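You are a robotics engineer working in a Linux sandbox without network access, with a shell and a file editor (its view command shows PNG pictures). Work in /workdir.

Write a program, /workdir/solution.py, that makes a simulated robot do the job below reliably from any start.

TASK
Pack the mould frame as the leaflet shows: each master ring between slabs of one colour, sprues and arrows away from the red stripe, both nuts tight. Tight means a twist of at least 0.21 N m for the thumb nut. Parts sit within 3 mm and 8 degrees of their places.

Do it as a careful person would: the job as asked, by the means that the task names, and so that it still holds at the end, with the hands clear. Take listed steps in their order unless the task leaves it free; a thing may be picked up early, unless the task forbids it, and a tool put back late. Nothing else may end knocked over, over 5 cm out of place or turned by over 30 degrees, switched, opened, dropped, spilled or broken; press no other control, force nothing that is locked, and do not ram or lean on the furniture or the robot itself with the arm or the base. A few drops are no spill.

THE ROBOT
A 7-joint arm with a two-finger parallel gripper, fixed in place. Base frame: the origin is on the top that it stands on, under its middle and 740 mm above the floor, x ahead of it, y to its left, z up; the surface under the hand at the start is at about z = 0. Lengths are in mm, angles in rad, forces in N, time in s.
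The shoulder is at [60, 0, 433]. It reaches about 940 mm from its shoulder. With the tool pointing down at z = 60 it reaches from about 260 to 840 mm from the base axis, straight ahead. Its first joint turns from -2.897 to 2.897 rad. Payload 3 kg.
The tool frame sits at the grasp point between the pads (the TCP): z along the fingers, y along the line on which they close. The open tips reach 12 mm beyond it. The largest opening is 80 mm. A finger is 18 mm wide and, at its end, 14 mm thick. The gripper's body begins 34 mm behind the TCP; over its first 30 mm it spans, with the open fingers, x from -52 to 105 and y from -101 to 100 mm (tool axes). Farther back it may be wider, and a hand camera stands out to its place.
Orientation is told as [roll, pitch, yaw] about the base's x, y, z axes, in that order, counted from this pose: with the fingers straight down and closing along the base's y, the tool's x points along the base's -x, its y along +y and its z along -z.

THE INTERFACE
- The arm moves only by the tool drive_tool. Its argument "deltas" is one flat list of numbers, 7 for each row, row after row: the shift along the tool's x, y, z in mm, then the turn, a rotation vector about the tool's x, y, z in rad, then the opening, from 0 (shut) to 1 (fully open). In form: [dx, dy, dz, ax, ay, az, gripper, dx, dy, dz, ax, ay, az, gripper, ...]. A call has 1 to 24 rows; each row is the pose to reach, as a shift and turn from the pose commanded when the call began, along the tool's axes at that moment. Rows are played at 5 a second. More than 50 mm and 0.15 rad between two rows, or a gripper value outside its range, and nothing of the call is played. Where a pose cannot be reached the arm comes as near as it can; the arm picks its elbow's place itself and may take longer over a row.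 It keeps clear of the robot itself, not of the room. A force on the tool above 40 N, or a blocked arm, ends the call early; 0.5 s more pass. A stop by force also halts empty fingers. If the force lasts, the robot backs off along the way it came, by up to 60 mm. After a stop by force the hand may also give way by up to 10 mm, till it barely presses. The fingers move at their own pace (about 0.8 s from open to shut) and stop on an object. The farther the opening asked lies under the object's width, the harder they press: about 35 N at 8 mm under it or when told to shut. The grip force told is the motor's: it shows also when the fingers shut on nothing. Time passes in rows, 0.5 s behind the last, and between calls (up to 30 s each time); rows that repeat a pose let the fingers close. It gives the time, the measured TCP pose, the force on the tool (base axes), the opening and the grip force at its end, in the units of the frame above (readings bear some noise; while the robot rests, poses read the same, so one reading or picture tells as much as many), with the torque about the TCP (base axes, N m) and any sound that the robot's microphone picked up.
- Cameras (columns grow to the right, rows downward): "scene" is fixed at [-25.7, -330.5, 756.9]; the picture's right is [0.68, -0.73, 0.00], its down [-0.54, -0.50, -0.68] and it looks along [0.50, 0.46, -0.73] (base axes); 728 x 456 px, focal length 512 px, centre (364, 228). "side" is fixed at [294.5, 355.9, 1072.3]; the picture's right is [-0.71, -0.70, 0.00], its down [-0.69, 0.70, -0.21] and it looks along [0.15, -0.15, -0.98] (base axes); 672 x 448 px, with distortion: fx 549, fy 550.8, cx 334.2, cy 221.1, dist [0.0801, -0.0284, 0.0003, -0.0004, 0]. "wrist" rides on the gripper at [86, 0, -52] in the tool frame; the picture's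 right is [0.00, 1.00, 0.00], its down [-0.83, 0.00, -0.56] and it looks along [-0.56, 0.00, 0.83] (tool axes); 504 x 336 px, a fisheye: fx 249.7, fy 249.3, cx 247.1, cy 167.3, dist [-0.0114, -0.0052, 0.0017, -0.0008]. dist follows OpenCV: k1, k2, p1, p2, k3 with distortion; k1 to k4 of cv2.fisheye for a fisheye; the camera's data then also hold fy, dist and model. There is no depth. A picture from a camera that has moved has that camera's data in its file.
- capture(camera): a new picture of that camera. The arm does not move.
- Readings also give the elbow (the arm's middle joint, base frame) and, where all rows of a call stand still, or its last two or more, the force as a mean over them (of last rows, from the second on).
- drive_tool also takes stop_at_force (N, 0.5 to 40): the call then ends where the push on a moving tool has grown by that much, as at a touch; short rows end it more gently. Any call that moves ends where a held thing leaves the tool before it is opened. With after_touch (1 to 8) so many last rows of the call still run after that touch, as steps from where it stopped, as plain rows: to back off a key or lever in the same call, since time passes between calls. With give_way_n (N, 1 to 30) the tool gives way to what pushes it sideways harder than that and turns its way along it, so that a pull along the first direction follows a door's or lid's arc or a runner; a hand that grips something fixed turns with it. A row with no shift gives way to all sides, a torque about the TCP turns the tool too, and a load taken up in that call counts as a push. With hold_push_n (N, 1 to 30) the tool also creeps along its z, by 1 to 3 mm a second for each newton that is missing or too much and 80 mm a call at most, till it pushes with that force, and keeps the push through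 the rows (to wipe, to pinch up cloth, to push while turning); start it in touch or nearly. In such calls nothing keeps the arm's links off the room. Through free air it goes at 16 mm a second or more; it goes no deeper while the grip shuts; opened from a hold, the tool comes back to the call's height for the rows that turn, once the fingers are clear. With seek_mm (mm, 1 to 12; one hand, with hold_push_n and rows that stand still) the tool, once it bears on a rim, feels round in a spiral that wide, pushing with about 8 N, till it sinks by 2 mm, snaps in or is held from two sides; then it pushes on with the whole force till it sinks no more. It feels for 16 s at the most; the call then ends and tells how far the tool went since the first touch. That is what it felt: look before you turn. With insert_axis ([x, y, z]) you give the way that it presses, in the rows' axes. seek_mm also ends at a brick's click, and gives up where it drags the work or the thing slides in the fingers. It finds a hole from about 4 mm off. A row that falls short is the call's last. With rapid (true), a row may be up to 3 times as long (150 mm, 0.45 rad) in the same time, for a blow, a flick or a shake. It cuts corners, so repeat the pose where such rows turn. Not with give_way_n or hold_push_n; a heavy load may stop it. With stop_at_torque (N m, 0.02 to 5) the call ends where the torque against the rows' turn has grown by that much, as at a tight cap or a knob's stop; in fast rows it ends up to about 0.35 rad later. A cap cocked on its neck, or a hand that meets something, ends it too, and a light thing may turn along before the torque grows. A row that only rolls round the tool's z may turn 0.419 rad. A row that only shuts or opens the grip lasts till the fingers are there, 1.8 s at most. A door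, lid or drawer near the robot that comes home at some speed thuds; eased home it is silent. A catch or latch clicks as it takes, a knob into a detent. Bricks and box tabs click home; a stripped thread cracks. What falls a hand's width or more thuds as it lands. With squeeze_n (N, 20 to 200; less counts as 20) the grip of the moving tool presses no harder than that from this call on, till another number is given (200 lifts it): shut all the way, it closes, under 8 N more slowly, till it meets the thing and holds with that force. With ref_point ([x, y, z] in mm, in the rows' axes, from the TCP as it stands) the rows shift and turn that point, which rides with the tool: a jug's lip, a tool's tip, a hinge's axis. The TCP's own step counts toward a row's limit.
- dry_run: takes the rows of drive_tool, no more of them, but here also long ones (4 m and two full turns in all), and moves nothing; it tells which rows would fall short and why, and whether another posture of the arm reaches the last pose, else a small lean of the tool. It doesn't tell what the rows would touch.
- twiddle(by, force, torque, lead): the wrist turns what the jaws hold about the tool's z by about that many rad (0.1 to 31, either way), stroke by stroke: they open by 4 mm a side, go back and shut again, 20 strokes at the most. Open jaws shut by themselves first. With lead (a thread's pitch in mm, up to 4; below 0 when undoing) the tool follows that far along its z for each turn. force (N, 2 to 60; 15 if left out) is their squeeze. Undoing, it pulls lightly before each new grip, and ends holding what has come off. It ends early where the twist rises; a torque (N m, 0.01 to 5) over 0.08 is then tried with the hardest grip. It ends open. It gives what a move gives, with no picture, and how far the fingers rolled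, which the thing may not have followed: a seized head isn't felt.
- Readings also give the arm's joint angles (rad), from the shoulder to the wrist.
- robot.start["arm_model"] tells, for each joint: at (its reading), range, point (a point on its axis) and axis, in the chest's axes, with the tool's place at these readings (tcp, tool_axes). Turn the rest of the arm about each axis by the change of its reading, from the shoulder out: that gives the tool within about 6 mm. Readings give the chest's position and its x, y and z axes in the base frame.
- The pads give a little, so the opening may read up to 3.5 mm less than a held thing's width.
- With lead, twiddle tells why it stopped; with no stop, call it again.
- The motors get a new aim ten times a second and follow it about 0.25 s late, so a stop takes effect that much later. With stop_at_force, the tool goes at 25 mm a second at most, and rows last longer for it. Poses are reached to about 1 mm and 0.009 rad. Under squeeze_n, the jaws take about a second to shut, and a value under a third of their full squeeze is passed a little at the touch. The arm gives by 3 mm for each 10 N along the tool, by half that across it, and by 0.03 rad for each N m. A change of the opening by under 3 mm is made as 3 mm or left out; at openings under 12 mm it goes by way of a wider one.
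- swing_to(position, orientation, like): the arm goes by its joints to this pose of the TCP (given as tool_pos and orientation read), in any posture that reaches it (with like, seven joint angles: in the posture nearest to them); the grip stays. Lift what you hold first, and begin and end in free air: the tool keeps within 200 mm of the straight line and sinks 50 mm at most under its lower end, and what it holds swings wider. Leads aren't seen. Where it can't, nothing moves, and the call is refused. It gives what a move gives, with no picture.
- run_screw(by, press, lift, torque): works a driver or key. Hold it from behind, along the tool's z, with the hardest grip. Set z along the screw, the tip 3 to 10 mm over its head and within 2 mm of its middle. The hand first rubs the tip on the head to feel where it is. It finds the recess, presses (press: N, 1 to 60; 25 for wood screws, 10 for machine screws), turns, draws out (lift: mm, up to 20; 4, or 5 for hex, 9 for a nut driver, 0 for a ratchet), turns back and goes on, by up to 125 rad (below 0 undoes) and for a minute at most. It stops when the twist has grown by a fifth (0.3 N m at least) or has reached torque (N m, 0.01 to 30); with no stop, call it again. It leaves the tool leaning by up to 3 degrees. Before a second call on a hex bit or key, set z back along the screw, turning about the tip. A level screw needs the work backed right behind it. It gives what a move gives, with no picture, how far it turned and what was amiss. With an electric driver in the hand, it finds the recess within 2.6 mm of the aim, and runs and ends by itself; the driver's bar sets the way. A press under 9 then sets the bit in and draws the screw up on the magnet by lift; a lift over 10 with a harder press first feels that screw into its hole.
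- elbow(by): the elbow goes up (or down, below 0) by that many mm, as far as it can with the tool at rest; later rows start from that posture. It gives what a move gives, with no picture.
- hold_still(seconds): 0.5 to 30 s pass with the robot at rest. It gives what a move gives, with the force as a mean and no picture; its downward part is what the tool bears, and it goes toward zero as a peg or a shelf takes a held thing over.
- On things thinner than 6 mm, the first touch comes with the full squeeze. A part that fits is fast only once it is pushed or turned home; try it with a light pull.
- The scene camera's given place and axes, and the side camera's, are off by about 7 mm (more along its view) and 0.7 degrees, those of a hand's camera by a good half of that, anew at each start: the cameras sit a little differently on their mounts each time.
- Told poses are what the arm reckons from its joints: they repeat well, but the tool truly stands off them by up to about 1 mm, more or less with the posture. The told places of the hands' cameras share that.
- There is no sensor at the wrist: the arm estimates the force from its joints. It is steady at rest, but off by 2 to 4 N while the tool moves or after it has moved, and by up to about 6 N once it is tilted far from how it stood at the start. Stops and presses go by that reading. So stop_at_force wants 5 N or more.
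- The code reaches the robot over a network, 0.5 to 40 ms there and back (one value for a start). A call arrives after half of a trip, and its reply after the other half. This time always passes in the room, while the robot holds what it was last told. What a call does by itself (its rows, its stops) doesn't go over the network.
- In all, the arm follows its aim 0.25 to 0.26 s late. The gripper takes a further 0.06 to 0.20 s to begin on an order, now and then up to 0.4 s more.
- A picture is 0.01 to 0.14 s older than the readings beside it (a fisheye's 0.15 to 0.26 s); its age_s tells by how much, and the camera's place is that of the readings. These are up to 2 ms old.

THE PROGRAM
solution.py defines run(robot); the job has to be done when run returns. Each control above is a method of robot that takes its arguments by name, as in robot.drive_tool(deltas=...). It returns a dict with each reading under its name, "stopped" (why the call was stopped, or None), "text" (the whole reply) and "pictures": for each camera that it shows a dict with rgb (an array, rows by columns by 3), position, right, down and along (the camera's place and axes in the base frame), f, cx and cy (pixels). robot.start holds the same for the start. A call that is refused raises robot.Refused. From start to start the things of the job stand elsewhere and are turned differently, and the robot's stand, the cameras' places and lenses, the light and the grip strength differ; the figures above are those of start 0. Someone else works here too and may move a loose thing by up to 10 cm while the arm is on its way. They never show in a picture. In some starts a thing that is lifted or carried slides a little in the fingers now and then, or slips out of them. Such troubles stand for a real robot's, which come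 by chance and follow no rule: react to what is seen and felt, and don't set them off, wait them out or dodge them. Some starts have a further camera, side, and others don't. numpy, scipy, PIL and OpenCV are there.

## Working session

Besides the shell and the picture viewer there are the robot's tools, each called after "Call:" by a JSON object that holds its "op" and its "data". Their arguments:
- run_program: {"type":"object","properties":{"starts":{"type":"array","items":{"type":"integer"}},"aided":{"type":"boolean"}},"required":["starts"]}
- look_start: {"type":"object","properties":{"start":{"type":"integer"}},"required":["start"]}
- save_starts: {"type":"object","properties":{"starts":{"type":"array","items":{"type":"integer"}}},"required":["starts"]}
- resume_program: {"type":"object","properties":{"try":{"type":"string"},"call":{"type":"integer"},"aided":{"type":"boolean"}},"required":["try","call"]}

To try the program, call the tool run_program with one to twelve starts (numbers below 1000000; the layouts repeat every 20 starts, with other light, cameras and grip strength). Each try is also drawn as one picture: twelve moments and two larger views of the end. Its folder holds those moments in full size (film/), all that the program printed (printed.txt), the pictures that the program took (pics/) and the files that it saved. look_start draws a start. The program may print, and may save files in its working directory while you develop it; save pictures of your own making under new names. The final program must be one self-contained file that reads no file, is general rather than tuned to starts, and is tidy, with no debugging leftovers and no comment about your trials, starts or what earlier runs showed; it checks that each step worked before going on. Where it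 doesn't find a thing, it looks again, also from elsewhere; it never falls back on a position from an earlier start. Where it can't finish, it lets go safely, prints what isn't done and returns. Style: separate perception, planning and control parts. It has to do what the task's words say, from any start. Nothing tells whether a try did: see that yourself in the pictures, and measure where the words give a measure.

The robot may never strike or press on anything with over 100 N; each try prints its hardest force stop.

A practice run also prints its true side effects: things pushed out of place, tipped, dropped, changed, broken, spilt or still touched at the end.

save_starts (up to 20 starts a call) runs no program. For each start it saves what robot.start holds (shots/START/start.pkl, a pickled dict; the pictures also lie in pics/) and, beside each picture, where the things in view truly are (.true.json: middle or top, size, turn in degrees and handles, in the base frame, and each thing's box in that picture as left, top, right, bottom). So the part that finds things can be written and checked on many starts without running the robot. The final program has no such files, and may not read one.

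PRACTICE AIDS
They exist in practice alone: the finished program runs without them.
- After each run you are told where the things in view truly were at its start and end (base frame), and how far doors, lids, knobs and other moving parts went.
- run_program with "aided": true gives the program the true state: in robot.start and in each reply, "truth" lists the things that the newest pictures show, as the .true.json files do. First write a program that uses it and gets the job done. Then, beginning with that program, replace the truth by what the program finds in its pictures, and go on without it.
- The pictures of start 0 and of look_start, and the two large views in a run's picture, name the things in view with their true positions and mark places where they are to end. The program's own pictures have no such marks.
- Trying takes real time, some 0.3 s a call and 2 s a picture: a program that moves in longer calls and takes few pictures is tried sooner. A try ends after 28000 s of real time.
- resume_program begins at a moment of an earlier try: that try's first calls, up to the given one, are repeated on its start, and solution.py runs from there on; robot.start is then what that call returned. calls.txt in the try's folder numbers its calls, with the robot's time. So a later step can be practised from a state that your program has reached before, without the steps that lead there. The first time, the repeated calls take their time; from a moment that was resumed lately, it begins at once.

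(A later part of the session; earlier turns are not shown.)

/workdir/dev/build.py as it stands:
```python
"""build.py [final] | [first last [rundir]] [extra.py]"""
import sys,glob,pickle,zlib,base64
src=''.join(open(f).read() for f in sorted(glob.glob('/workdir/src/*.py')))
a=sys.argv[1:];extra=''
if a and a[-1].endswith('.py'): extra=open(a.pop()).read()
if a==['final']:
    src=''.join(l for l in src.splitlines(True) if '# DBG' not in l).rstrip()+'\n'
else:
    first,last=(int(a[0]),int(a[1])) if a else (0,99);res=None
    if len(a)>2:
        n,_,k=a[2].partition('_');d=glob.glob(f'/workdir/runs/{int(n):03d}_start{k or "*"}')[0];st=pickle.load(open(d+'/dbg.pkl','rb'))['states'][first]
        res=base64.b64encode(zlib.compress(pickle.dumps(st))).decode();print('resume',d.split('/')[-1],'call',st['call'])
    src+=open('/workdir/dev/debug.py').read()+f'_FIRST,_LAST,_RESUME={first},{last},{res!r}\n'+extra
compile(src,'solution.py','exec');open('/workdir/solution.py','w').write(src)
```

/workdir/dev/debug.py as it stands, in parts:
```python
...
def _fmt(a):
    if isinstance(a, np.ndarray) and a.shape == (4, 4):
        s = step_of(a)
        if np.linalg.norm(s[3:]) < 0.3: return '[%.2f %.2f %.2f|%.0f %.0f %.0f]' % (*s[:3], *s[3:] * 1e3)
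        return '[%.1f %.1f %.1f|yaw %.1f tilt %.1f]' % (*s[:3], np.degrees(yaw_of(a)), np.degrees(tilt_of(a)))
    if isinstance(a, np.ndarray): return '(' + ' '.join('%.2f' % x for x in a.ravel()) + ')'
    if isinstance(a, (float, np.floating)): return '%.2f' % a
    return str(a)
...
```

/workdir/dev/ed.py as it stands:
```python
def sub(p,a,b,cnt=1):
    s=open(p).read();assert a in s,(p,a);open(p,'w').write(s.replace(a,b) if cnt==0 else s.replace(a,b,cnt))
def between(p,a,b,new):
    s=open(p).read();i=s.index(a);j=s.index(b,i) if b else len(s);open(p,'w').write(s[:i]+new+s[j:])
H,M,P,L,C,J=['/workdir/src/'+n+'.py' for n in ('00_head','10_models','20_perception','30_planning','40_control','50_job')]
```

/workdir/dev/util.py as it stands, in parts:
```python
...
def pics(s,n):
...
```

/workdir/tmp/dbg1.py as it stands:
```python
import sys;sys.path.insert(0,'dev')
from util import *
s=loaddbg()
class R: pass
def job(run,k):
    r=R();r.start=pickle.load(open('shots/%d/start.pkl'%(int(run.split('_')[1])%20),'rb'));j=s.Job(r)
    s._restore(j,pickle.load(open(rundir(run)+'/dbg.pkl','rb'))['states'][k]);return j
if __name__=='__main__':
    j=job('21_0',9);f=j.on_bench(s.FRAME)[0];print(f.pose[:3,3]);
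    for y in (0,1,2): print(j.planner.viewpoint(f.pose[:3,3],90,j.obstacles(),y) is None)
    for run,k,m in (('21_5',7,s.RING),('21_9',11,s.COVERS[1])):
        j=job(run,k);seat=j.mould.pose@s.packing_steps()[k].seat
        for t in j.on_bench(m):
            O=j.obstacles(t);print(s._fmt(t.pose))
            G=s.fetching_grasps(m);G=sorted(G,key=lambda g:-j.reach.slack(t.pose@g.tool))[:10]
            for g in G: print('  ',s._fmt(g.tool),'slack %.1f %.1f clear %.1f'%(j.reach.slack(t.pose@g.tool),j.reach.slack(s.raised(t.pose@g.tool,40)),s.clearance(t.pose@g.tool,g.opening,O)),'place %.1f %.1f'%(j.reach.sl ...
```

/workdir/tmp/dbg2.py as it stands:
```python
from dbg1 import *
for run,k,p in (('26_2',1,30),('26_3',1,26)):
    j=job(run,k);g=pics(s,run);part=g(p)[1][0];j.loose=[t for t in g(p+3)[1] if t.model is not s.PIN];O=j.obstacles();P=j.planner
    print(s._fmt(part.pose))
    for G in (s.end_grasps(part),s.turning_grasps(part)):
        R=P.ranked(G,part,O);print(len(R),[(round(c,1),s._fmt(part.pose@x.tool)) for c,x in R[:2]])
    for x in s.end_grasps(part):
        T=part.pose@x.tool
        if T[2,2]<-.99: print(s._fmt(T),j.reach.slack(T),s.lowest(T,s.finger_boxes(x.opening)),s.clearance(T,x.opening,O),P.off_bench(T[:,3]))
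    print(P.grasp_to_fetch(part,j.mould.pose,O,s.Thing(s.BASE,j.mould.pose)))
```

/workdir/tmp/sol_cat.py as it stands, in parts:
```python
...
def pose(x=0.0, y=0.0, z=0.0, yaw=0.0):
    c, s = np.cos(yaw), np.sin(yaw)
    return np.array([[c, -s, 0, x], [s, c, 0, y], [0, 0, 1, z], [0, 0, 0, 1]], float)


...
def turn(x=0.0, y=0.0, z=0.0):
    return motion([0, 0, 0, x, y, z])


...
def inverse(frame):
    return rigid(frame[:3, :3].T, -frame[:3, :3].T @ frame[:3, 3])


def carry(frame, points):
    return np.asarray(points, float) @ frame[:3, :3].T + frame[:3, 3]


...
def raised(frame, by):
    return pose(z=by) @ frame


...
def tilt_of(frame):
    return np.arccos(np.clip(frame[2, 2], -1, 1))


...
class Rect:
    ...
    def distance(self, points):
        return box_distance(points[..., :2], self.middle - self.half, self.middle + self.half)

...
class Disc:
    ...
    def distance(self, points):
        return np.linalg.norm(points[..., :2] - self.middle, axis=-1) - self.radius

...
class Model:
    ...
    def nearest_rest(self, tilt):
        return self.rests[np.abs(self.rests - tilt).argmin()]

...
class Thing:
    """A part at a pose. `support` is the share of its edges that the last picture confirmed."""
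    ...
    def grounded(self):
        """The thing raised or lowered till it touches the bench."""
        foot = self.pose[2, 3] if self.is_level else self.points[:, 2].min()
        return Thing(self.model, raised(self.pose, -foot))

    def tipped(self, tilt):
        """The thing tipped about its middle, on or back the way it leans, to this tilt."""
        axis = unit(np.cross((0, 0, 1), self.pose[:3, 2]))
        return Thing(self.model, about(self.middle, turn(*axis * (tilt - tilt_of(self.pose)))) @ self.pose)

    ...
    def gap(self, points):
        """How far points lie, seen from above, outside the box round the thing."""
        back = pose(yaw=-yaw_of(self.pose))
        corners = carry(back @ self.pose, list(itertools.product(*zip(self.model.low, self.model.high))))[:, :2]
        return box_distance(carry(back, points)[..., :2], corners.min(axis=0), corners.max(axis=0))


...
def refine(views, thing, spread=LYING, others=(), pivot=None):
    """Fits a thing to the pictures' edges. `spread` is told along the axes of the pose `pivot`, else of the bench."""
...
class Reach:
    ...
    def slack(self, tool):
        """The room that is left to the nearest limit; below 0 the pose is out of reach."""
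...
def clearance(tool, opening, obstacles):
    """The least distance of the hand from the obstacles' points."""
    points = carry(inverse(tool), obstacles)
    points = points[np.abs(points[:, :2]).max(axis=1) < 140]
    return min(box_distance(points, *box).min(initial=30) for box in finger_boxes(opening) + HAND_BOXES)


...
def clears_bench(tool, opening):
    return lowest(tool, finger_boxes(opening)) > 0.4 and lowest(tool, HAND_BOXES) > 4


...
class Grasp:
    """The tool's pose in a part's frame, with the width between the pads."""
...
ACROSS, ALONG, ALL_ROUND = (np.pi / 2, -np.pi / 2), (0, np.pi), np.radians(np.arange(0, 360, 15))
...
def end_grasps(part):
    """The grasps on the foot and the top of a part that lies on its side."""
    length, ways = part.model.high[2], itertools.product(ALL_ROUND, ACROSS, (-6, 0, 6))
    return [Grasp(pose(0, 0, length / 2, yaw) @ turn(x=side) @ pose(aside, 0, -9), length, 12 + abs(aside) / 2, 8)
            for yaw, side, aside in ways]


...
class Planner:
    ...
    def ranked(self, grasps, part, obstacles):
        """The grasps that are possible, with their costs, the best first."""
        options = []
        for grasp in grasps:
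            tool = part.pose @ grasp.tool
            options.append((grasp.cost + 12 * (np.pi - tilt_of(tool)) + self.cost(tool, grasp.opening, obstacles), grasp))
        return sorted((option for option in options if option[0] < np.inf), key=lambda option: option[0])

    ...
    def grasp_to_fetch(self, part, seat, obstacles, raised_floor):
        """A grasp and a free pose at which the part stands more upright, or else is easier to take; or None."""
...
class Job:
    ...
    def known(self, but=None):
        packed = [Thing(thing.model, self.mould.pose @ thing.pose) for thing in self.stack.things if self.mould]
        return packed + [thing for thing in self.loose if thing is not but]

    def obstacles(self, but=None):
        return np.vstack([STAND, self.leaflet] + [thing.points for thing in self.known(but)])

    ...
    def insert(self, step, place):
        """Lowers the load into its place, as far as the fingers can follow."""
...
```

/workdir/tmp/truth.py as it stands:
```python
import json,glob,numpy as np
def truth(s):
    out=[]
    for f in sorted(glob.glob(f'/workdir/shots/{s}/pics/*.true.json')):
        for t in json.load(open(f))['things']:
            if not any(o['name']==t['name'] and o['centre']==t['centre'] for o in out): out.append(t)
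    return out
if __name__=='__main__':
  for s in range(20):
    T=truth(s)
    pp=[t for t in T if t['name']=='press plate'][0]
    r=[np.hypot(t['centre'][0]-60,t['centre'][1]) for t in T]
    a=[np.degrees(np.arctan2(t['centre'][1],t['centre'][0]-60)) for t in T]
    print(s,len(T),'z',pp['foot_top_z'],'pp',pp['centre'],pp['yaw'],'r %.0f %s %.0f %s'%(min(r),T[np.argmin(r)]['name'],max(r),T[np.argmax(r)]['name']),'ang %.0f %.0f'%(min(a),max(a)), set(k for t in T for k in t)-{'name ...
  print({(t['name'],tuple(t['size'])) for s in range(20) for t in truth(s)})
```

```bash
cd /workdir && cat dev/util.py dev/debug.py dev/show.py; python3 tmp/dbg2.py 2>&1 | tail -50
```

```text
import numpy as np, cv2, pickle
def sheet(ims,cols,path,scale=1):
    h=max(i.shape[0] for i in ims); w=max(i.shape[1] for i in ims)
    rows=(len(ims)+cols-1)//cols
    S=np.zeros((rows*h,cols*w,3),np.uint8)
    for k,i in enumerate(ims):
        if i.ndim==2: i=np.dstack([i]*3)
        S[k//cols*h:k//cols*h+i.shape[0],k%cols*w:k%cols*w+i.shape[1]]=np.clip(i,0,255)
    if scale!=1: S=cv2.resize(S,None,fx=scale,fy=scale,interpolation=cv2.INTER_CUBIC if scale>1 else cv2.INTER_AREA)
    cv2.imwrite(path,S[:,:,::-1])
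import glob,types,sys
def load():
    m=types.ModuleType('sol'); sys.modules['sol']=m
    src=''.join(open(f).read() for f in sorted(glob.glob('/workdir/src/*.py')))
    open('/workdir/tmp/sol_cat.py','w').write(src)
    exec(compile(src,'/workdir/tmp/sol_cat.py','exec'),m.__dict__); return m
def overlay(s,view,things,sc=2,crop=None,gamma=.75,others=True):
    im=cv2.resize((255*(np.asarray(view.lens['rgb'])/255.)**gamma).astype(np.uint8),None,fx=sc,fy=sc,interpolation=cv2.INTER_CUBIC)
    for k,t in enumerate(things):
        _,px,_=s.visible_edges(view,t,[o for o in things if o is not t] if others else ())
        for p in px: cv2.circle(im,tuple(((p+.5)*sc*16-8).astype(int)),12,[(0,255,0),(255,0,0),(0,255,255),(255,255,0)][k%4],-1,cv2.LINE_AA,4)
    if crop is not None:
        x,y,w,h=[int(v*sc) for v in crop]; x=min(max(x-w//2,0),im.shape[1]-w);y=min(max(y-h//2,0),im.shape[0]-h); im=im[y:y+h,x:x+w]
    return im
np.set_printoptions(suppress=True,precision=2,linewidth=170)
def loaddbg():
    s=load(); exec(open('/workdir/dev/debug.py').read(),s.__dict__); return s
def rundir(n):
    n,_,k=str(n).partition('_');return glob.glob(f'/workdir/runs/{int(n):03d}_start'+(k or '*'))[0]
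def pics(s,n):
    d=rundir(n);D=pickle.load(open(d+'/dbg.pkl','rb'))
    import json,os
    F=sorted(glob.glob(d+'/pics/*_wrist.png'),key=lambda f:int(os.path.basename(f).split('_')[0]))
    J={}
    for f in F:
        j=json.load(open(f[:-3]+'json'));J[(tuple(j['position']),j['age_s'])]=f
    def get(k):
        p=D['pics'][k];m=s.Mount();m.on_tool,m.bias,m.correction=p['mount']
        lens=dict(p['lens']);lens['rgb']=cv2.imread(J[(tuple(lens['position']),lens['age_s'])])[:,:,::-1].copy()
        return s.View(lens,m,p['opening']),[s._unpack(t) for t in p['things'] if t[0]!='leaflet'],p['line']
    get.lines=[p['line'] for p in D['pics']];get.states=D['states']
    return get


# ---- development harness ----
import pickle as _pk, io as _io, base64 as _b64, zlib as _zl, time as _tm, traceback as _tb
_LOG = []; _PICS = []; _N = [0]; _T = [0.0]
_MODELS = {m.name: m for m in list(globals().values()) + list(SLABS) if isinstance(m, Model)}
def _fmt(a):
    if isinstance(a, np.ndarray) and a.shape == (4, 4):
        s = step_of(a)
        if np.linalg.norm(s[3:]) < 0.3: return '[%.2f %.2f %.2f|%.0f %.0f %.0f]' % (*s[:3], *s[3:] * 1e3)
        return '[%.1f %.1f %.1f|yaw %.1f tilt %.1f]' % (*s[:3], np.degrees(yaw_of(a)), np.degrees(tilt_of(a)))
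    if isinstance(a, np.ndarray): return '(' + ' '.join('%.2f' % x for x in a.ravel()) + ')'
    if isinstance(a, (float, np.floating)): return '%.2f' % a
    return str(a)
def _pack(t): return ([_pack(x) for x in t.model.things] if isinstance(t.model, Stack) else t.model.name, t.pose.copy(), t.support)
def _unpack(p):
    if isinstance(p[0], str): return Thing(_MODELS[p[0]], p[1], p[2])
    st = Stack(_unpack(p[0][0])); st.things = [_unpack(x) for x in p[0]]; return Thing(st, p[1], p[2])
def log(*a, pic=None):
    line = '%d %.0fs ' % (_N[0], _T[0]) + ' '.join(_fmt(x) for x in a)
    if pic:
        v, ts = pic; line += ' #%d' % len(_PICS)
        _PICS.append(dict(line=line, lens={k: x for k, x in v.lens.items() if k != 'rgb'}, opening=v.opening, mount=(v.mount.on_tool, v.mount.bias, v.mount.correction), things=[_pack(t) for t in ts]))
    _LOG.append(line)
class _Spy:
    def __init__(s, r): s.r = r; s.start = r.start; s.Refused = r.Refused; s.calls = []; s.n = 0
    def __getattr__(s, name):
        def f(**kw):
            d = getattr(s.r, name)(**kw); _N[0] += 1; _T[0] = d.get('time', _T[0])
            if name == 'capture':
                for p in d['pictures'].values(): p['n'] = s.n; p['cam'] = kw['camera']
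                s.n += kw['camera'] == 'wrist'
            else:
                known = ('time', 'tool_pos', 'orientation', 'wrist_force', 'ft_torque', 'grip_', 'joint', 'elbow', 'chest')
                extra = ' / '.join(l for l in d['text'].split('\n') if not l.startswith(known))
                opts = {k: v for k, v in kw.items() if k != 'deltas'}
                s.calls.append('%d %s %s rows %d t %s p %s o %s F %s M %s g %s %s q %s | %s' % (_N[0], name, opts, len(kw.get('deltas', ())) // 7, d.get('time'), d.get('tool_pos'), d.get('orientation'), d.get('wrist_force'), d.get('ft_torque'), d.get('grip_width'), d.get('grip_force'), d.get('joint angles'), extra))
                extra = ' / '.join(l for l in extra.split(' / ') if not l.startswith(('mean force', 'stops so far')))
                if d['stopped'] or extra.strip(): log('!!', name, extra[:400])
            return d
        return f
def _state(job):
    m = job.arm.mount
    return dict(call=_N[0], pairs=m.pairs[:40], corr=m.correction, on=m.on_tool, bias=m.bias, mould=_pack(job.mould), bench=[_pack(t) for t in job.loose], aim=job.arm.aim, opening=job.arm.opening, places=job.planner.area, leaflet=job.leaflet.astype(np.float32))
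def _restore(job, s):
    m = job.arm.mount; m.pairs, m.correction, m.on_tool, m.bias = s['pairs'], s['corr'], s['on'], s['bias']
    job.mould = _unpack(s['mould']); job.stack = job.mould.model; [job.planner.note_bench(p) for p in s["places"]]; job.leaflet = s.get('leaflet', job.leaflet); job.loose = [_unpack(t) for t in s['bench'] if t[0] != 'leaflet']
    job.arm.aim, job.arm.opening = s["aim"], s["opening"]; _N[0] = s['call']
def run(robot):
    spy = _Spy(robot); job = Job(spy); states = {}; t0 = _tm.time()
    try:
        if _RESUME: _restore(job, _pk.loads(_zl.decompress(_b64.b64decode(_RESUME))))
        else: job.prepare()
        _before(job)
        for k, step in enumerate(packing_steps()):
            if _FIRST <= k <= _LAST:
                states[k] = _state(job); log('== step', k, step.model.name, 'real %d' % (_tm.time() - t0)); job.fit(step)
        states[_LAST + 1] = _state(job)
        _extra(job); log('DONE')
    except Exception: log(_tb.format_exc()[-900:])
    log('real', _tm.time() - t0, 'cpu', _tm.process_time())
    open('log.txt', 'w').write('\n'.join(_LOG) + '\n'); open('replies.txt', 'w').write('\n'.join(spy.calls) + '\n')
    _pk.dump(dict(pics=_PICS, states=states), open('dbg.pkl', 'wb'))
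def _extra(job): pass
def _before(job): pass
"""show.py run [z<width>] [raw] k k ... -> tmp/a.png"""
from util import *
s=loaddbg();g=pics(s,sys.argv[1]);ims=[];w=None;raw=False
for a in sys.argv[2:]:
    if a=='raw': raw=not raw;continue
    if a[0]=='z': w=int(a[1:]);continue
    if a[0]=='r': g=pics(s,a[1:]);continue
    v,T,l=g(int(a))
    if w:
        u=v.project(s.carry(T[0].pose,(T[0].model.low+T[0].model.high)/2 if hasattr(T[0].model,"low") else (0,0,20)));im=overlay(s,v,[] if raw else T,400/w,(*u,w,w*.8))
    else: im=overlay(s,v,[] if raw else T,1.25)
    im=np.ascontiguousarray(im);cv2.putText(im,a+' '+l.split()[2],(4,14),0,.5,(255,255,255),1);ims.append(im)
sheet(ims,min(len(ims),4 if w else 3),'/workdir/tmp/a.png')
[661.6 176.1 3.7|yaw 144.9 tilt 90.0]
0 []
0 []
[649.5 191.9 12.7|yaw 54.9 tilt 180.0] 70.99697823445887 0.674524092275977 -4.848512564763666 -109.22381266497628
[646.1 187.0 12.7|yaw 54.9 tilt 180.0] 70.75755292568779 0.674524092275977 -4.891935546817081 -108.32017649791463
[642.6 182.1 12.7|yaw 54.9 tilt 180.0] 70.51919829034593 0.674524092275977 -5.815204130222355 -107.41647513955414
[642.6 182.1 12.7|yaw -125.1 tilt 180.0] -26.94185321991438 0.6745240922759734 -5.815204130222355 -107.41647513955414
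[646.1 187.0 12.7|yaw -125.1 tilt 180.0] -26.347256333561077 0.6745240922759752 -4.891935546817081 -108.32017649791463
[649.5 191.9 12.7|yaw -125.1 tilt 180.0] -25.76182452568525 0.674524092275977 -4.848512564763688 -109.22381266497628
None
[580.0 -333.9 3.8|yaw 179.1 tilt 90.0]
0 []
0 []
[561.1 -327.6 12.8|yaw 89.1 tilt 180.0] 69.93402328678069 0.7758503483909998 -2.463910990794261 -57.85098980849147
[561.0 -333.6 12.8|yaw 89.1 tilt 180.0] 70.0954067617185 0.7758503483909998 -5.224149651608773 -51.86732749166113
[560.9 -339.6 12.8|yaw 89.1 tilt 180.0] 70.25890391559241 0.7758503483909998 -4.01044862612423 -45.88366160546996
[560.9 -339.6 12.8|yaw -90.9 tilt 180.0] 70.25890391559241 0.7758503483909962 -4.01044862612423 -45.88366160546996
[561.0 -333.6 12.8|yaw -90.9 tilt 180.0] 70.09540676171851 0.775850348390998 -5.224149651608774 -51.86732749166113
[561.1 -327.6 12.8|yaw -90.9 tilt 180.0] 69.9340232867807 0.7758503483909998 -2.463910990794261 -57.85098980849147
None
```

```bash
cd /workdir && python3 dev/show.py 26_2 30 r26_3 26 && grep -n "stray \|fetch\|FAIL\|DROP" runs/026_start2/log.txt | head -20; grep -n "stray \|fetch\|FAIL\|DROP" runs/026_start3/log.txt | head
```

```text
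29:43 83s DROP 8 20 [-114.5 12.1 67.8|yaw -173.3 tilt 0.3]
30:43 83s FAIL dropped
33:55 100s stray guide pin [661.7 176.0 3.5|yaw 143.1 tilt 90.0] 0.64 3.15 #10
34:55 100s stray guide pin [661.7 176.0 3.5|yaw 143.1 tilt 90.0] 0.64 3.15 #11
35:55 100s stray guide pin [661.7 176.0 3.5|yaw 143.1 tilt 90.0] 0.64 3.15 #12
50:94 156s stray guide pin [661.7 176.7 4.4|yaw 145.6 tilt 93.3] 0.73 3.09 #22
51:94 156s stray guide pin [661.7 176.7 4.4|yaw 145.6 tilt 93.3] 0.73 3.09 #23
52:94 156s stray guide pin [661.7 176.7 4.4|yaw 145.6 tilt 93.3] 0.73 3.09 #24
56:94 156s FAIL the hand cannot get at the guide pin
60:109 173s stray guide pin [661.6 176.1 3.7|yaw 144.9 tilt 90.0] 0.74 3.20 #30
61:109 173s stray guide pin [661.6 176.1 3.7|yaw 144.9 tilt 90.0] 0.74 3.20 #31
62:109 173s stray guide pin [661.6 176.1 3.7|yaw 144.9 tilt 90.0] 0.74 3.20 #32
66:109 173s FAIL the hand cannot get at the guide pin
70:124 195s stray guide pin [661.7 176.0 3.8|yaw 144.9 tilt 90.0] 0.72 3.15 #38
71:124 195s stray guide pin [661.7 176.0 3.8|yaw 144.9 tilt 90.0] 0.72 3.15 #39
72:124 195s stray guide pin [661.7 176.0 3.8|yaw 144.9 tilt 90.0] 0.72 3.15 #40
76:124 195s FAIL the hand cannot get at the guide pin
80:139 211s stray guide pin [661.5 176.0 3.1|yaw 144.9 tilt 90.0] 0.82 3.18 #46
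81:139 211s stray guide pin [661.5 176.0 3.1|yaw 144.9 tilt 90.0] 0.82 3.18 #47
82:139 211s stray guide pin [661.5 176.0 3.1|yaw 144.9 tilt 90.0] 0.82 3.18 #48
29:45 86s DROP 13 24 [-112.8 -7.1 67.9|yaw -141.7 tilt 0.1]
30:45 86s FAIL dropped
34:60 106s stray guide pin [598.5 -270.7 0.0|yaw 142.7 tilt 0.0] 0.74 3.12 #11
35:60 106s stray guide pin [598.5 -270.7 0.0|yaw 142.7 tilt 0.0] 0.74 3.12 #12
36:60 106s stray guide pin [598.5 -270.7 0.0|yaw 142.7 tilt 0.0] 0.74 3.12 #13
53:99 161s DROP 13 31 [-65.1 65.8 28.1|yaw 168.1 tilt 0.9]
54:99 161s FAIL dropped
57:112 174s stray guide pin [580.0 -333.9 3.8|yaw 179.1 tilt 90.0] 0.63 2.51 #26
58:112 174s stray guide pin [580.0 -333.9 3.8|yaw 179.1 tilt 90.0] 0.63 2.51 #27
59:112 174s stray guide pin [580.0 -333.9 3.8|yaw 179.1 tilt 90.0] 0.63 2.51 #28
```

View /workdir/tmp/a.png

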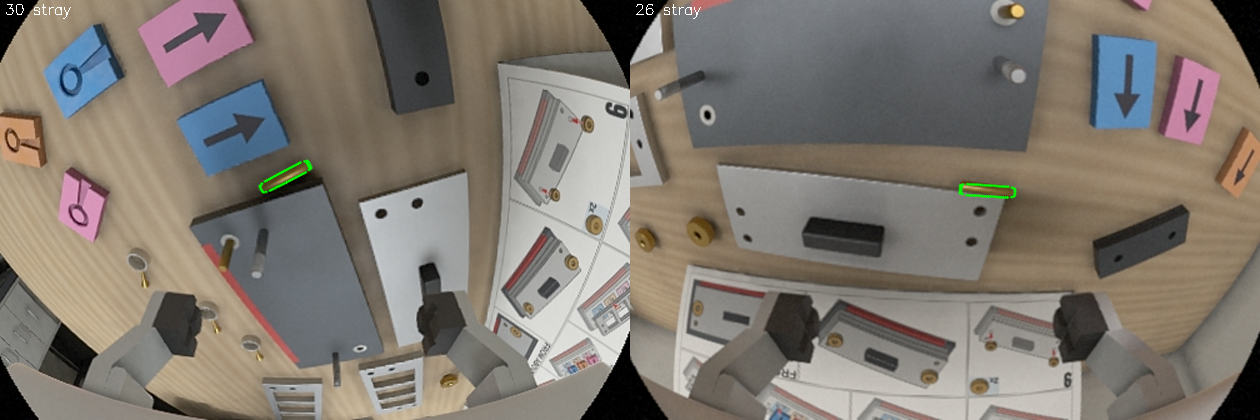

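```bash
cd /workdir && cat > tmp/dbg2.py <<'E'
from dbg1 import *
for run,k,p in (('26_2',1,30),('26_3',1,26)):
    j=job(run,k);g=pics(s,run);part=g(p)[1][0];j.loose=[t for t in g(p+3)[1] if t.model is not s.PIN];O=j.obstacles();P=j.planner
    print(s._fmt(part.pose),s._fmt(s.inverse(j.mould.pose)@part.pose),s.carry(s.inverse(j.mould.pose)@part.pose,[[0,0,0],[0,0,38]]))
    for x in s.end_grasps(part):
        T=part.pose@x.tool
        if T[2,2]<-.99:
            print(s._fmt(T),[(t.model.name,round(s.clearance(T,x.opening,t.points),1)) for t in j.known() if s.clearance(T,x.opening,t.points)<3])
    for t in j.known():
        if t.gap(part.points).min()<10: print(t.model.name,s._fmt(t.pose),s.carry(s.inverse(t.pose)@part.pose,[[0,0,0],[0,0,38]]))
E
python3 tmp/dbg2.py; ls runs/026_start2; cat runs/026_start2/*.txt | grep -i "pin" | grep -v "^[0-9]" | head
```

```text
[661.6 176.1 3.7|yaw 144.9 tilt 90.0] [-132.7 48.7 3.7|yaw -80.0 tilt 90.0] [[-132.72   48.72    3.68]
 [-126.15   11.29    3.68]]
[649.5 191.9 12.7|yaw 54.9 tilt 180.0] [('base plate', np.float64(-4.8))]
[646.1 187.0 12.7|yaw 54.9 tilt 180.0] [('base plate', np.float64(-4.9))]
[642.6 182.1 12.7|yaw 54.9 tilt 180.0] [('base plate', np.float64(-5.8))]
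[642.6 182.1 12.7|yaw -125.1 tilt 180.0] [('base plate', np.float64(-5.8))]
[646.1 187.0 12.7|yaw -125.1 tilt 180.0] [('base plate', np.float64(-4.9))]
[649.5 191.9 12.7|yaw -125.1 tilt 180.0] [('base plate', np.float64(-4.8))]
base plate [533.3 116.8 -0.0|yaw -135.0 tilt 0.0] [[-132.72   48.72    3.68]
 [-126.15   11.29    3.68]]
[580.0 -333.9 3.8|yaw 179.1 tilt 90.0] [-120.7 89.2 3.8|yaw -0.7 tilt 90.0] [[-120.67   89.25    3.75]
 [ -82.67   88.82    3.75]]
[561.1 -327.6 12.8|yaw 89.1 tilt 180.0] [('press plate', np.float64(-2.5))]
[561.0 -333.6 12.8|yaw 89.1 tilt 180.0] [('press plate', np.float64(-5.2))]
[560.9 -339.6 12.8|yaw 89.1 tilt 180.0] [('press plate', np.float64(-4.0))]
[560.9 -339.6 12.8|yaw -90.9 tilt 180.0] [('press plate', np.float64(-4.0))]
[561.0 -333.6 12.8|yaw -90.9 tilt 180.0] [('press plate', np.float64(-5.2))]
[561.1 -327.6 12.8|yaw -90.9 tilt 180.0] [('press plate', np.float64(-2.5))]
press plate [458.8 -370.1 0.0|yaw 174.5 tilt 0.0] [[-117.23  -47.54    3.78]
 [ -79.35  -44.5     3.78]]
calls.txt
dbg.pkl
film
film.png
log.txt
pics
printed.txt
replies.txt
solution.py
<run_path>.Impasse: the guide pin could not be fitted
guide pin: dropped
guide pin: the hand cannot get at the guide pin
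guide pin: the hand cannot get at the guide pin
guide pin: the hand cannot get at the guide pin
guide pin: the hand cannot get at the guide pin
guide pin: the hand cannot get at the guide pin
guide pin: the hand cannot get at the guide pin
guide pin: the hand cannot get at the guide pin
guide pin: the hand cannot get at the guide pin
```

```bash
cd /workdir && cat > tmp/e6.py <<'E'
import sys;sys.path.insert(0,'dev')
from ed import *
between(L,'def end_grasps','def turned_back','''def end_grasps(part):
    """The grasps on the foot and the top of a part that lies on its side, also with the pads' very corners."""
    length = part.model.high[2]
    ways = itertools.product(np.radians(np.arange(0, 360, 5)), ACROSS, (0, -5, 5, -8, 8, -9.7, 9.7), (9, 10.3, 11.6))
    return [Grasp(pose(0, 0, length / 2, yaw) @ turn(x=side) @ pose(-u, 0, -v), length, u * u / 12 + 2 * v - 6, 8)
            for yaw, side, u, v in ways]


''')
between(P,'def settle','def find_stray','''def floors_under(point, known):
    """The heights of the bench and of the level faces of known things at this place."""
    return [0.0] + [thing.pose[2, 3] + body.top for thing in known if thing.is_level for body in thing.model.bodies
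                    if isinstance(body, Prism) and body.outline.distance(carry(inverse(thing.pose), point)) < 0]


def settle(views, thing, known):
    """Fits a thing to the views in any pose, but takes one in which it can rest where that fits about as well."""
    best = refine(views, thing, (3, 3, 3, 0.2, 0.2, 0.2), known)
    resting = best.tipped(best.model.nearest_rest(tilt_of(best.pose)))
    options = [(raised(resting.grounded().pose, floor), 0, 0.75) for floor in floors_under(best.middle, known)]
    for place, rise, share in options + [(resting.pose, 3, 0.9)]:
        guess = Thing(thing.model, place)
        if np.abs(guess.points - best.points).max() < 3.5:
            fit = refine(views, guess, (3, 3, rise, 0, 0, 0.2), known)
            if fit.support > share * best.support:
                return fit
    return best


''')
E
python3 tmp/e6.py; cat > tmp/dbg2.py <<'E'
from dbg1 import *
import time
for run,k,p in (('26_2',1,30),('26_2',1,22),('26_2',1,46),('26_3',1,26)):
    j=job(run,k);g=pics(s,run);part=g(p)[1][0];j.loose=[t for t in g(p+3)[1] if t.model is not s.PIN];O=j.obstacles();P=j.planner
    part=s.settle([g(p+i)[0] for i in range(3)],part,j.known());print(s._fmt(part.pose),part.support)
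    t=time.time();r=P.grasp_to_fetch(part,j.mould.pose,O,s.Thing(s.BASE,j.mould.pose))
    print(time.time()-t,r and (s._fmt(s.inverse(r[0].tool)),s._fmt(part.pose@r[0].tool),s._fmt(r[1]),s.clearance(part.pose@r[0].tool,r[0].opening,O)))
E
python3 tmp/dbg2.py
```

```text
[661.7 176.1 3.8|yaw 145.2 tilt 90.0] 0.7287019
4.627813816070557 None
[661.7 176.1 3.6|yaw 144.2 tilt 90.0] 0.56018
5.038315773010254 None
[661.5 175.9 3.8|yaw 145.2 tilt 90.0] 0.7372031
4.37643575668335 None
[580.0 -333.8 3.8|yaw 179.8 tilt 90.0] 0.5986925
2.425966501235962 ('[9.7 -19.0 9.0|yaw -90.0 tilt 90.0]', '[561.0 -323.9 12.6|yaw 89.8 tilt 179.0]', '[580.0 -153.8 3.8|yaw 179.8 tilt 90.0]', np.float64(0.4366016914797797))
```

```bash
cd /workdir && cat > tmp/dbg3.py <<'E'
from dbg1 import *
import time
for run,k,p in (('26_2',1,30),):
    j=job(run,k);g=pics(s,run);part=g(p)[1][0];j.loose=[t for t in g(p+3)[1] if t.model is not s.PIN];O=j.obstacles();P=j.planner
    part=s.settle([g(p+i)[0] for i in range(3)],part,j.known());print(s._fmt(part.pose),part.support)
    R=P.ranked(s.end_grasps(part),part,O);print(len(R))
    for c,x in R[:6]: print(round(c,1),s._fmt(s.inverse(x.tool)),s._fmt(part.pose@x.tool),s.clearance(part.pose@x.tool,x.opening,O))
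    L=[(s.clearance(part.pose@x.tool,x.opening,O),x) for x in s.end_grasps(part) if s.clears_bench(part.pose@x.tool,x.opening)]
    for c,x in sorted(L,key=lambda a:-a[0])[:8]: print(round(c,1),s._fmt(s.inverse(x.tool)),s._fmt(part.pose@x.tool),j.reach.slack(part.pose@x.tool),[(t.model.name,round(s.clearance(part.pose@x.tool,x.opening,t.points),1)) for t in j.known() if s.clearance(part.pose@x.tool,x.opening,t.points)<3])
E
python3 tmp/dbg3.py
```

```text
[661.7 176.1 3.8|yaw 145.2 tilt 90.0] 0.7287019
3
27.8 [5.0 -19.0 11.6|yaw -90.0 tilt 90.0] [650.2 192.9 14.1|yaw 55.2 tilt 168.3] 1.070367242968473
28.6 [8.0 -19.0 11.6|yaw -90.0 tilt 90.0] [651.4 194.6 14.4|yaw 55.2 tilt 173.3] 1.771256267741876
29.5 [9.7 -19.0 11.6|yaw -90.0 tilt 90.0] [652.3 196.0 14.2|yaw 55.2 tilt 173.3] 3.4712562677419214
3.5 [9.7 -19.0 11.6|yaw -90.0 tilt 90.0] [652.3 196.0 14.2|yaw 55.2 tilt 173.3] 80.46190486936872 []
1.8 [8.0 -19.0 11.6|yaw -90.0 tilt 90.0] [651.4 194.6 14.4|yaw 55.2 tilt 173.3] 80.38308008233209 [('base plate', np.float64(1.8))]
1.1 [5.0 -19.0 11.6|yaw -90.0 tilt 90.0] [650.2 192.9 14.1|yaw 55.2 tilt 168.3] 87.15898518514332 [('base plate', np.float64(1.1))]
-0.7 [-5.0 19.0 11.6|yaw 90.0 tilt 90.0] [650.2 192.9 14.1|yaw -124.8 tilt 168.3] -22.24483089741409 [('base plate', np.float64(-0.7))]
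-0.9 [9.7 -19.0 10.3|yaw -90.0 tilt 90.0] [651.8 195.2 13.8|yaw 55.2 tilt 178.3] 73.46001532149249 [('base plate', np.float64(-0.9))]
-0.9 [9.7 -19.0 11.6|yaw -90.0 tilt 90.0] [651.8 195.2 15.1|yaw 55.2 tilt 178.3] 73.46157610116943 [('base plate', np.float64(-0.9))]
-1.2 [5.0 -19.0 10.3|yaw -90.0 tilt 90.0] [649.6 192.0 13.4|yaw 55.2 tilt 173.3] 80.23697116906412 [('base plate', np.float64(-1.2))]
-1.2 [5.0 -19.0 11.6|yaw -90.0 tilt 90.0] [649.7 192.1 14.7|yaw 55.2 tilt 173.3] 80.2439993049018 [('base plate', np.float64(-1.2))]
```

```bash
cd /workdir && sed -i 's/^    t=time.time();r=/    b=part;b.pose = s.pose(*b.pose[:3, 3], np.arctan2(b.pose[1, 2], b.pose[0, 2])) @ s.turn(y=s.tilt_of(b.pose))\n    t=time.time();r=/' tmp/dbg2.py && python3 tmp/dbg2.py; cat dev/droptest.py dev/plantest.py
```

```text
[661.7 176.1 3.8|yaw 145.2 tilt 90.0] 0.7287019
1.2241199016571045 ('[8.0 -19.0 11.6|yaw -90.0 tilt 90.0]', '[651.7 195.1 13.8|yaw 55.2 tilt 170.0]', '[607.7 266.1 3.8|yaw 145.2 tilt 90.0]', np.float64(3.798162624102531))
[661.7 176.1 3.6|yaw 144.2 tilt 90.0] 0.56018
1.2541766166687012 ('[5.0 -19.0 11.6|yaw -90.0 tilt 90.0]', '[650.4 192.9 14.1|yaw 54.2 tilt 170.0]', '[589.7 266.1 3.8|yaw 144.2 tilt 90.0]', np.float64(1.8138129936183987))
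[661.5 175.9 3.8|yaw 145.2 tilt 90.0] 0.7372031
1.1830379962921143 ('[8.0 -19.0 11.6|yaw -90.0 tilt 90.0]', '[651.6 194.9 13.8|yaw 55.2 tilt 170.0]', '[607.5 265.9 3.8|yaw 145.2 tilt 90.0]', np.float64(3.5045913662011117))
[580.0 -333.8 3.8|yaw 179.8 tilt 90.0] 0.5986925
1.7983453273773193 ('[9.7 -19.0 9.0|yaw -90.0 tilt 90.0]', '[561.0 -324.0 12.8|yaw 89.8 tilt 180.0]', '[646.5 -320.3 3.8|yaw -135.2 tilt 90.0]', np.float64(0.39856469365292924))
"""droptest.py seed n layouts: planner on dropped pins and nuts"""
from plantest import *
def top(j,t):
    h=0
    for o in j.known():
        for b in o.model.bodies:
            if (b.plan_distance(s.carry(s.inverse(o.pose),t.points))<0).any():
                if isinstance(b,s.Rod) or b.plan_distance(s.carry(s.inverse(o.pose),t.middle))>0: return None
                h=max(h,o.pose[2,3]+b.top)
    return h
for k in map(int,sys.argv[3:]):
  for n in range(int(sys.argv[2])):
    j=world(k);rng=np.random.default_rng([int(sys.argv[1]),k,n]);S=s.packing_steps();i=[0,1,0,1,14,15][n%6];st=S[i];m=st.model
    for q in S[:i]:
        j.stack.things.append(s.Thing(q.model,q.seat));L=[t for t in j.loose if t.model is q.model]
        if L: j.loose.remove(L[0])
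    L=[t for t in j.loose if t.model is m]
    if not L: continue
    src=L[0];j.loose.remove(src);seat=j.mould.pose@st.seat
    while True:
        u=rng.random();p=src.pose[:2,3]*(1-u)+u*seat[:2,3]+rng.normal(0,15,2)
        part=s.Thing(m,s.pose(*p,0,rng.uniform(0,7))@s.turn(y=rng.choice(m.rests[1:]))).grounded();h=top(j,part)
        if h is not None: part.pose=s.raised(part.pose,h);break
    msg=[];t=time.time()
    for rep in range(5):
        if part.is_level: break
        plan=j.planner.grasp_to_fetch(part,seat,j.obstacles(),s.Thing(s.BASE,j.mould.pose) if m is s.PIN else None)
        if plan is None: msg.append('NOFETCH r%.0f %s'%(j.reach.radius(part.pose[:,3]),s._fmt(s.inverse(j.mould.pose)@part.pose)));break
        g,place=plan;ln=lambda T:np.degrees(np.arcsin(T[2,0]))
        msg.append('%.0f>%.0f lean %.0f>%.0f d%.0f'%(np.degrees(s.tilt_of(part.pose)),np.degrees(s.tilt_of(place)),ln(part.pose@g.tool),ln(place@g.tool),s.apart(place,part.pose)))
        check(j,s.raised(part.pose@g.tool,20),s.raised(place@g.tool,22),s.Thing(m,s.inverse(g.tool)),'carry',msg)
        part=s.Thing(m,place);part=s.Thing(m,s.pose(*part.middle[:2])) if m is s.PIN and abs(place[2,2])>.9 else part.tipped(m.nearest_rest(s.tilt_of(place))).grounded()
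    if part.is_level and j.planner.grasp_to_fit(part,seat,j.obstacles())[1] is None: msg.append('NOFIT')
    print(k,m.name[-3:],'h%d'%h,'%.0fs'%(time.time()-t),', '.join(msg),flush=True)
"""plantest.py seed|- layouts... : planner on true layouts (seed: move things at random)"""
import sys,time;sys.path.insert(0,'/workdir/dev');sys.path.insert(0,'/workdir/tmp')
from util import *
from truth import truth
s=loaddbg()
class R: pass
def world(k):
    r=R();r.start=pickle.load(open(f'/workdir/shots/{k}/start.pkl','rb'));j=s.Job(r)
    b=(497,153,-135) if k in (0,1,6,9,15,18,19) else (459,-243,180) if k in (3,5,7,16) else (244,461,-90) if k==8 else (533,118,-135)
    j.mould=s.Thing(j.stack,s.pose(b[0],b[1],0,np.radians(b[2])))
    card=s.Prism(s.LEAFLET,0,1,'p');j.leaflet=s.carry(j.mould.pose@s.pose(*{1:(24,194),2:(43,191),8:(38,190),5:(8,193)}.get(k,(0,198)))@s.LEAFLET_LEAN,np.vstack([card.rims(5)[:,:3],card.spots(8)]))
    for t in truth(k):
        m=s._MODELS.get(t['name'].replace('rubber ',''))
        if m: j.loose.append(s.Thing(m,s.pose(*t['centre'][:2],4*(m is s.PIN),np.radians(t['yaw']))@s.pose(0,-12.7*(m is s.RING))))
    P=s.alike(j.loose,s.PIN)
    if len(P)==2: j.loose.append(s.Thing(s.HOLDER,s.pose(*(P[0].pose[:2,3]+P[1].pose[:2,3])/2,0,s.yaw_of(P[0].pose))))
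    [j.planner.note_bench(t.pose[:,3]) for t in j.loose];j.rng=np.array(r.start['arm_model']['range']);return j
def rows(j,a,way):
    out=[]
    for b in way: out+=[j.planner.between(a,b,x) for x in (.5,1)];a=b
    return out
def check(j,a,b,load,tag,msg):
    W=rows(j,a,j.planner.route(a,b,load,j.obstacles()));m=min(j.reach.slack(p) for p in W)
    if m<-2: msg.append(f'{tag} slack {m:.0f}')
    if max(p[2,3] for p in W)>200: msg.append(f'{tag} high')
def step(j,st):
    seat=j.mould.pose@st.seat;msg=[]
    for rep in range(3):
        parts=[t for t in j.loose if t.model is st.model]
        if not parts: return []
        (c,g,place),part=min([(j.planner.grasp_to_fit(p,seat,j.obstacles(p)),p) for p in parts],key=lambda p:p[0][0])
        v=j.planner.viewpoint(part.pose[:3,3],90,j.obstacles(),s.yaw_of(part.pose@g.tool) if g else 0.3)
        if v is None: msg.append('NOVIEW');break
        if v[2,3]>100: msg.append('view z%d'%v[2,3])
        if g is None:
            t=time.time();plan=j.planner.grasp_to_fetch(part,seat,j.obstacles(part),None)
            if plan is None: msg.append('NOFETCH r%.0f %s'%(j.reach.radius(part.pose[:,3]),s._fmt(s.inverse(j.mould.pose)@part.pose)));break
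            gg,place=plan;msg.append('fetch %.0fmm %.0fs'%(s.apart(place,part.pose),time.time()-t))
        else: gg=g
        q=j.reach.posture(part.pose@gg.tool);mq=np.minimum(q-j.rng[:,0],j.rng[:,1]-q)
        if mq.min()<.02: msg.append('joint%d %.2f'%(mq.argmin()+1,mq.min()))
        check(j,v,s.at_height(part.pose@gg.tool,90),None,'to',msg)
        j.loose.remove(part);check(j,s.raised(part.pose@gg.tool,20),s.raised(place@gg.tool,st.hover+9 if g else 22),s.Thing(part.model,s.inverse(gg.tool)),'carry',msg)
        if g: return msg
        part=s.Thing(part.model,place);j.loose.append(part)
    j.loose.remove(part);return msg
if __name__=='__main__':
  for k in map(int,sys.argv[2:]):
    j=world(k);out=[];rng=np.random.default_rng([int(sys.argv[1]),k]) if sys.argv[1]!='-' else None
    for st in s.packing_steps():
        if rng and st.model is not s.PIN:
            for t in [t for t in j.loose if t.model is st.model][:1]:
                for _ in range(30):
                    a=rng.uniform(0,7);d=rng.uniform(50,90);n=s.Thing(t.model,s.pose(d*np.cos(a),d*np.sin(a))@t.pose@s.pose(yaw=rng.uniform(-.3,.3)))
                    O=j.obstacles(t);loc=s.carry(s.inverse(j.mould.pose),n.points)
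                    if n.gap(O[len(s.STAND):]).min()>8 and n.gap(s.STAND).min()>0 and loc[:,0].max()<365: t.pose=n.pose;break
        m=step(j,st);j.stack.things.append(s.Thing(st.model,st.seat))
        if rng: m=[x for x in m if not x.startswith(('fetch','view'))]
        if m: out.append(st.model.name+': '+', '.join(m))
    print(k,' | '.join(out),flush=True)
```

```bash
cd /workdir && (timeout 560 python3 dev/plantest.py - 0 1 2 3 4 5 6 7 8 9 > tmp/p1.txt 2>&1 & timeout 560 python3 dev/plantest.py - 10 11 12 13 14 15 16 17 18 19 > tmp/p2.txt 2>&1; wait); cat tmp/p1.txt tmp/p2.txt | cut -c1-330; python3 dev/build.py
```

```text
0 window frame: fetch 141mm 0s, to slack -5 | orange cover: fetch 65mm 0s
1 blue bed: fetch 127mm 0s | window frame: fetch 115mm 0s, joint6 -0.00, to slack -22, carry slack -7 | orange cover: view z140, fetch 109mm 0s
2 window frame: fetch 115mm 0s | orange cover: fetch 57mm 0s
3 window frame: joint6 -0.01, to slack -24, carry slack -18 | orange cover: fetch 72mm 0s
4 window frame: fetch 130mm 0s | orange cover: fetch 74mm 0s
5 orange cover: view z140, fetch 90mm 0s
6 window frame: fetch 141mm 0s, to slack -3 | orange cover: view z140, fetch 97mm 0s
7 window frame: fetch 72mm 0s, to slack -11 | orange cover: fetch 74mm 0s
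8 blue bed: fetch 90mm 0s | window frame: fetch 40mm 0s | orange cover: fetch 90mm 0s
9 window frame: to slack -2 | blue bed: fetch 51mm 0s | window frame: fetch 115mm 0s | orange cover: view z140, fetch 97mm 0s
10 blue bed: view z140, fetch 97mm 0s | window frame: fetch 80mm 0s, to slack -5 | orange cover: view z140, fetch 97mm 0s
11 window frame: fetch 105mm 0s, to slack -7 | orange cover: fetch 65mm 0s
12 window frame: fetch 90mm 0s, to slack -3 | orange cover: view z140, fetch 97mm 0s
13 window frame: fetch 92mm 0s | pink cover: fetch 18mm 1s | orange cover: view z140, fetch 97mm 0s
14 window frame: fetch 97mm 0s | orange cover: view z140, fetch 108mm 0s
15 blue bed: fetch 40mm 0s | window frame: fetch 141mm 0s | orange cover: view z140, fetch 90mm 0s
16 orange cover: view z140, fetch 97mm 0s
17 blue bed: fetch 51mm 0s | window frame: fetch 121mm 0s, to slack -3 | pink cover: fetch 18mm 2s | orange cover: view z140, fetch 127mm 0s
18 blue bed: fetch 65mm 0s | window frame: fetch 130mm 0s | orange cover: view z140, fetch 90mm 0s
19 blue bed: fetch 131mm 0s | window frame: fetch 121mm 0s, to slack -12 | orange cover: fetch 54mm 0s
```

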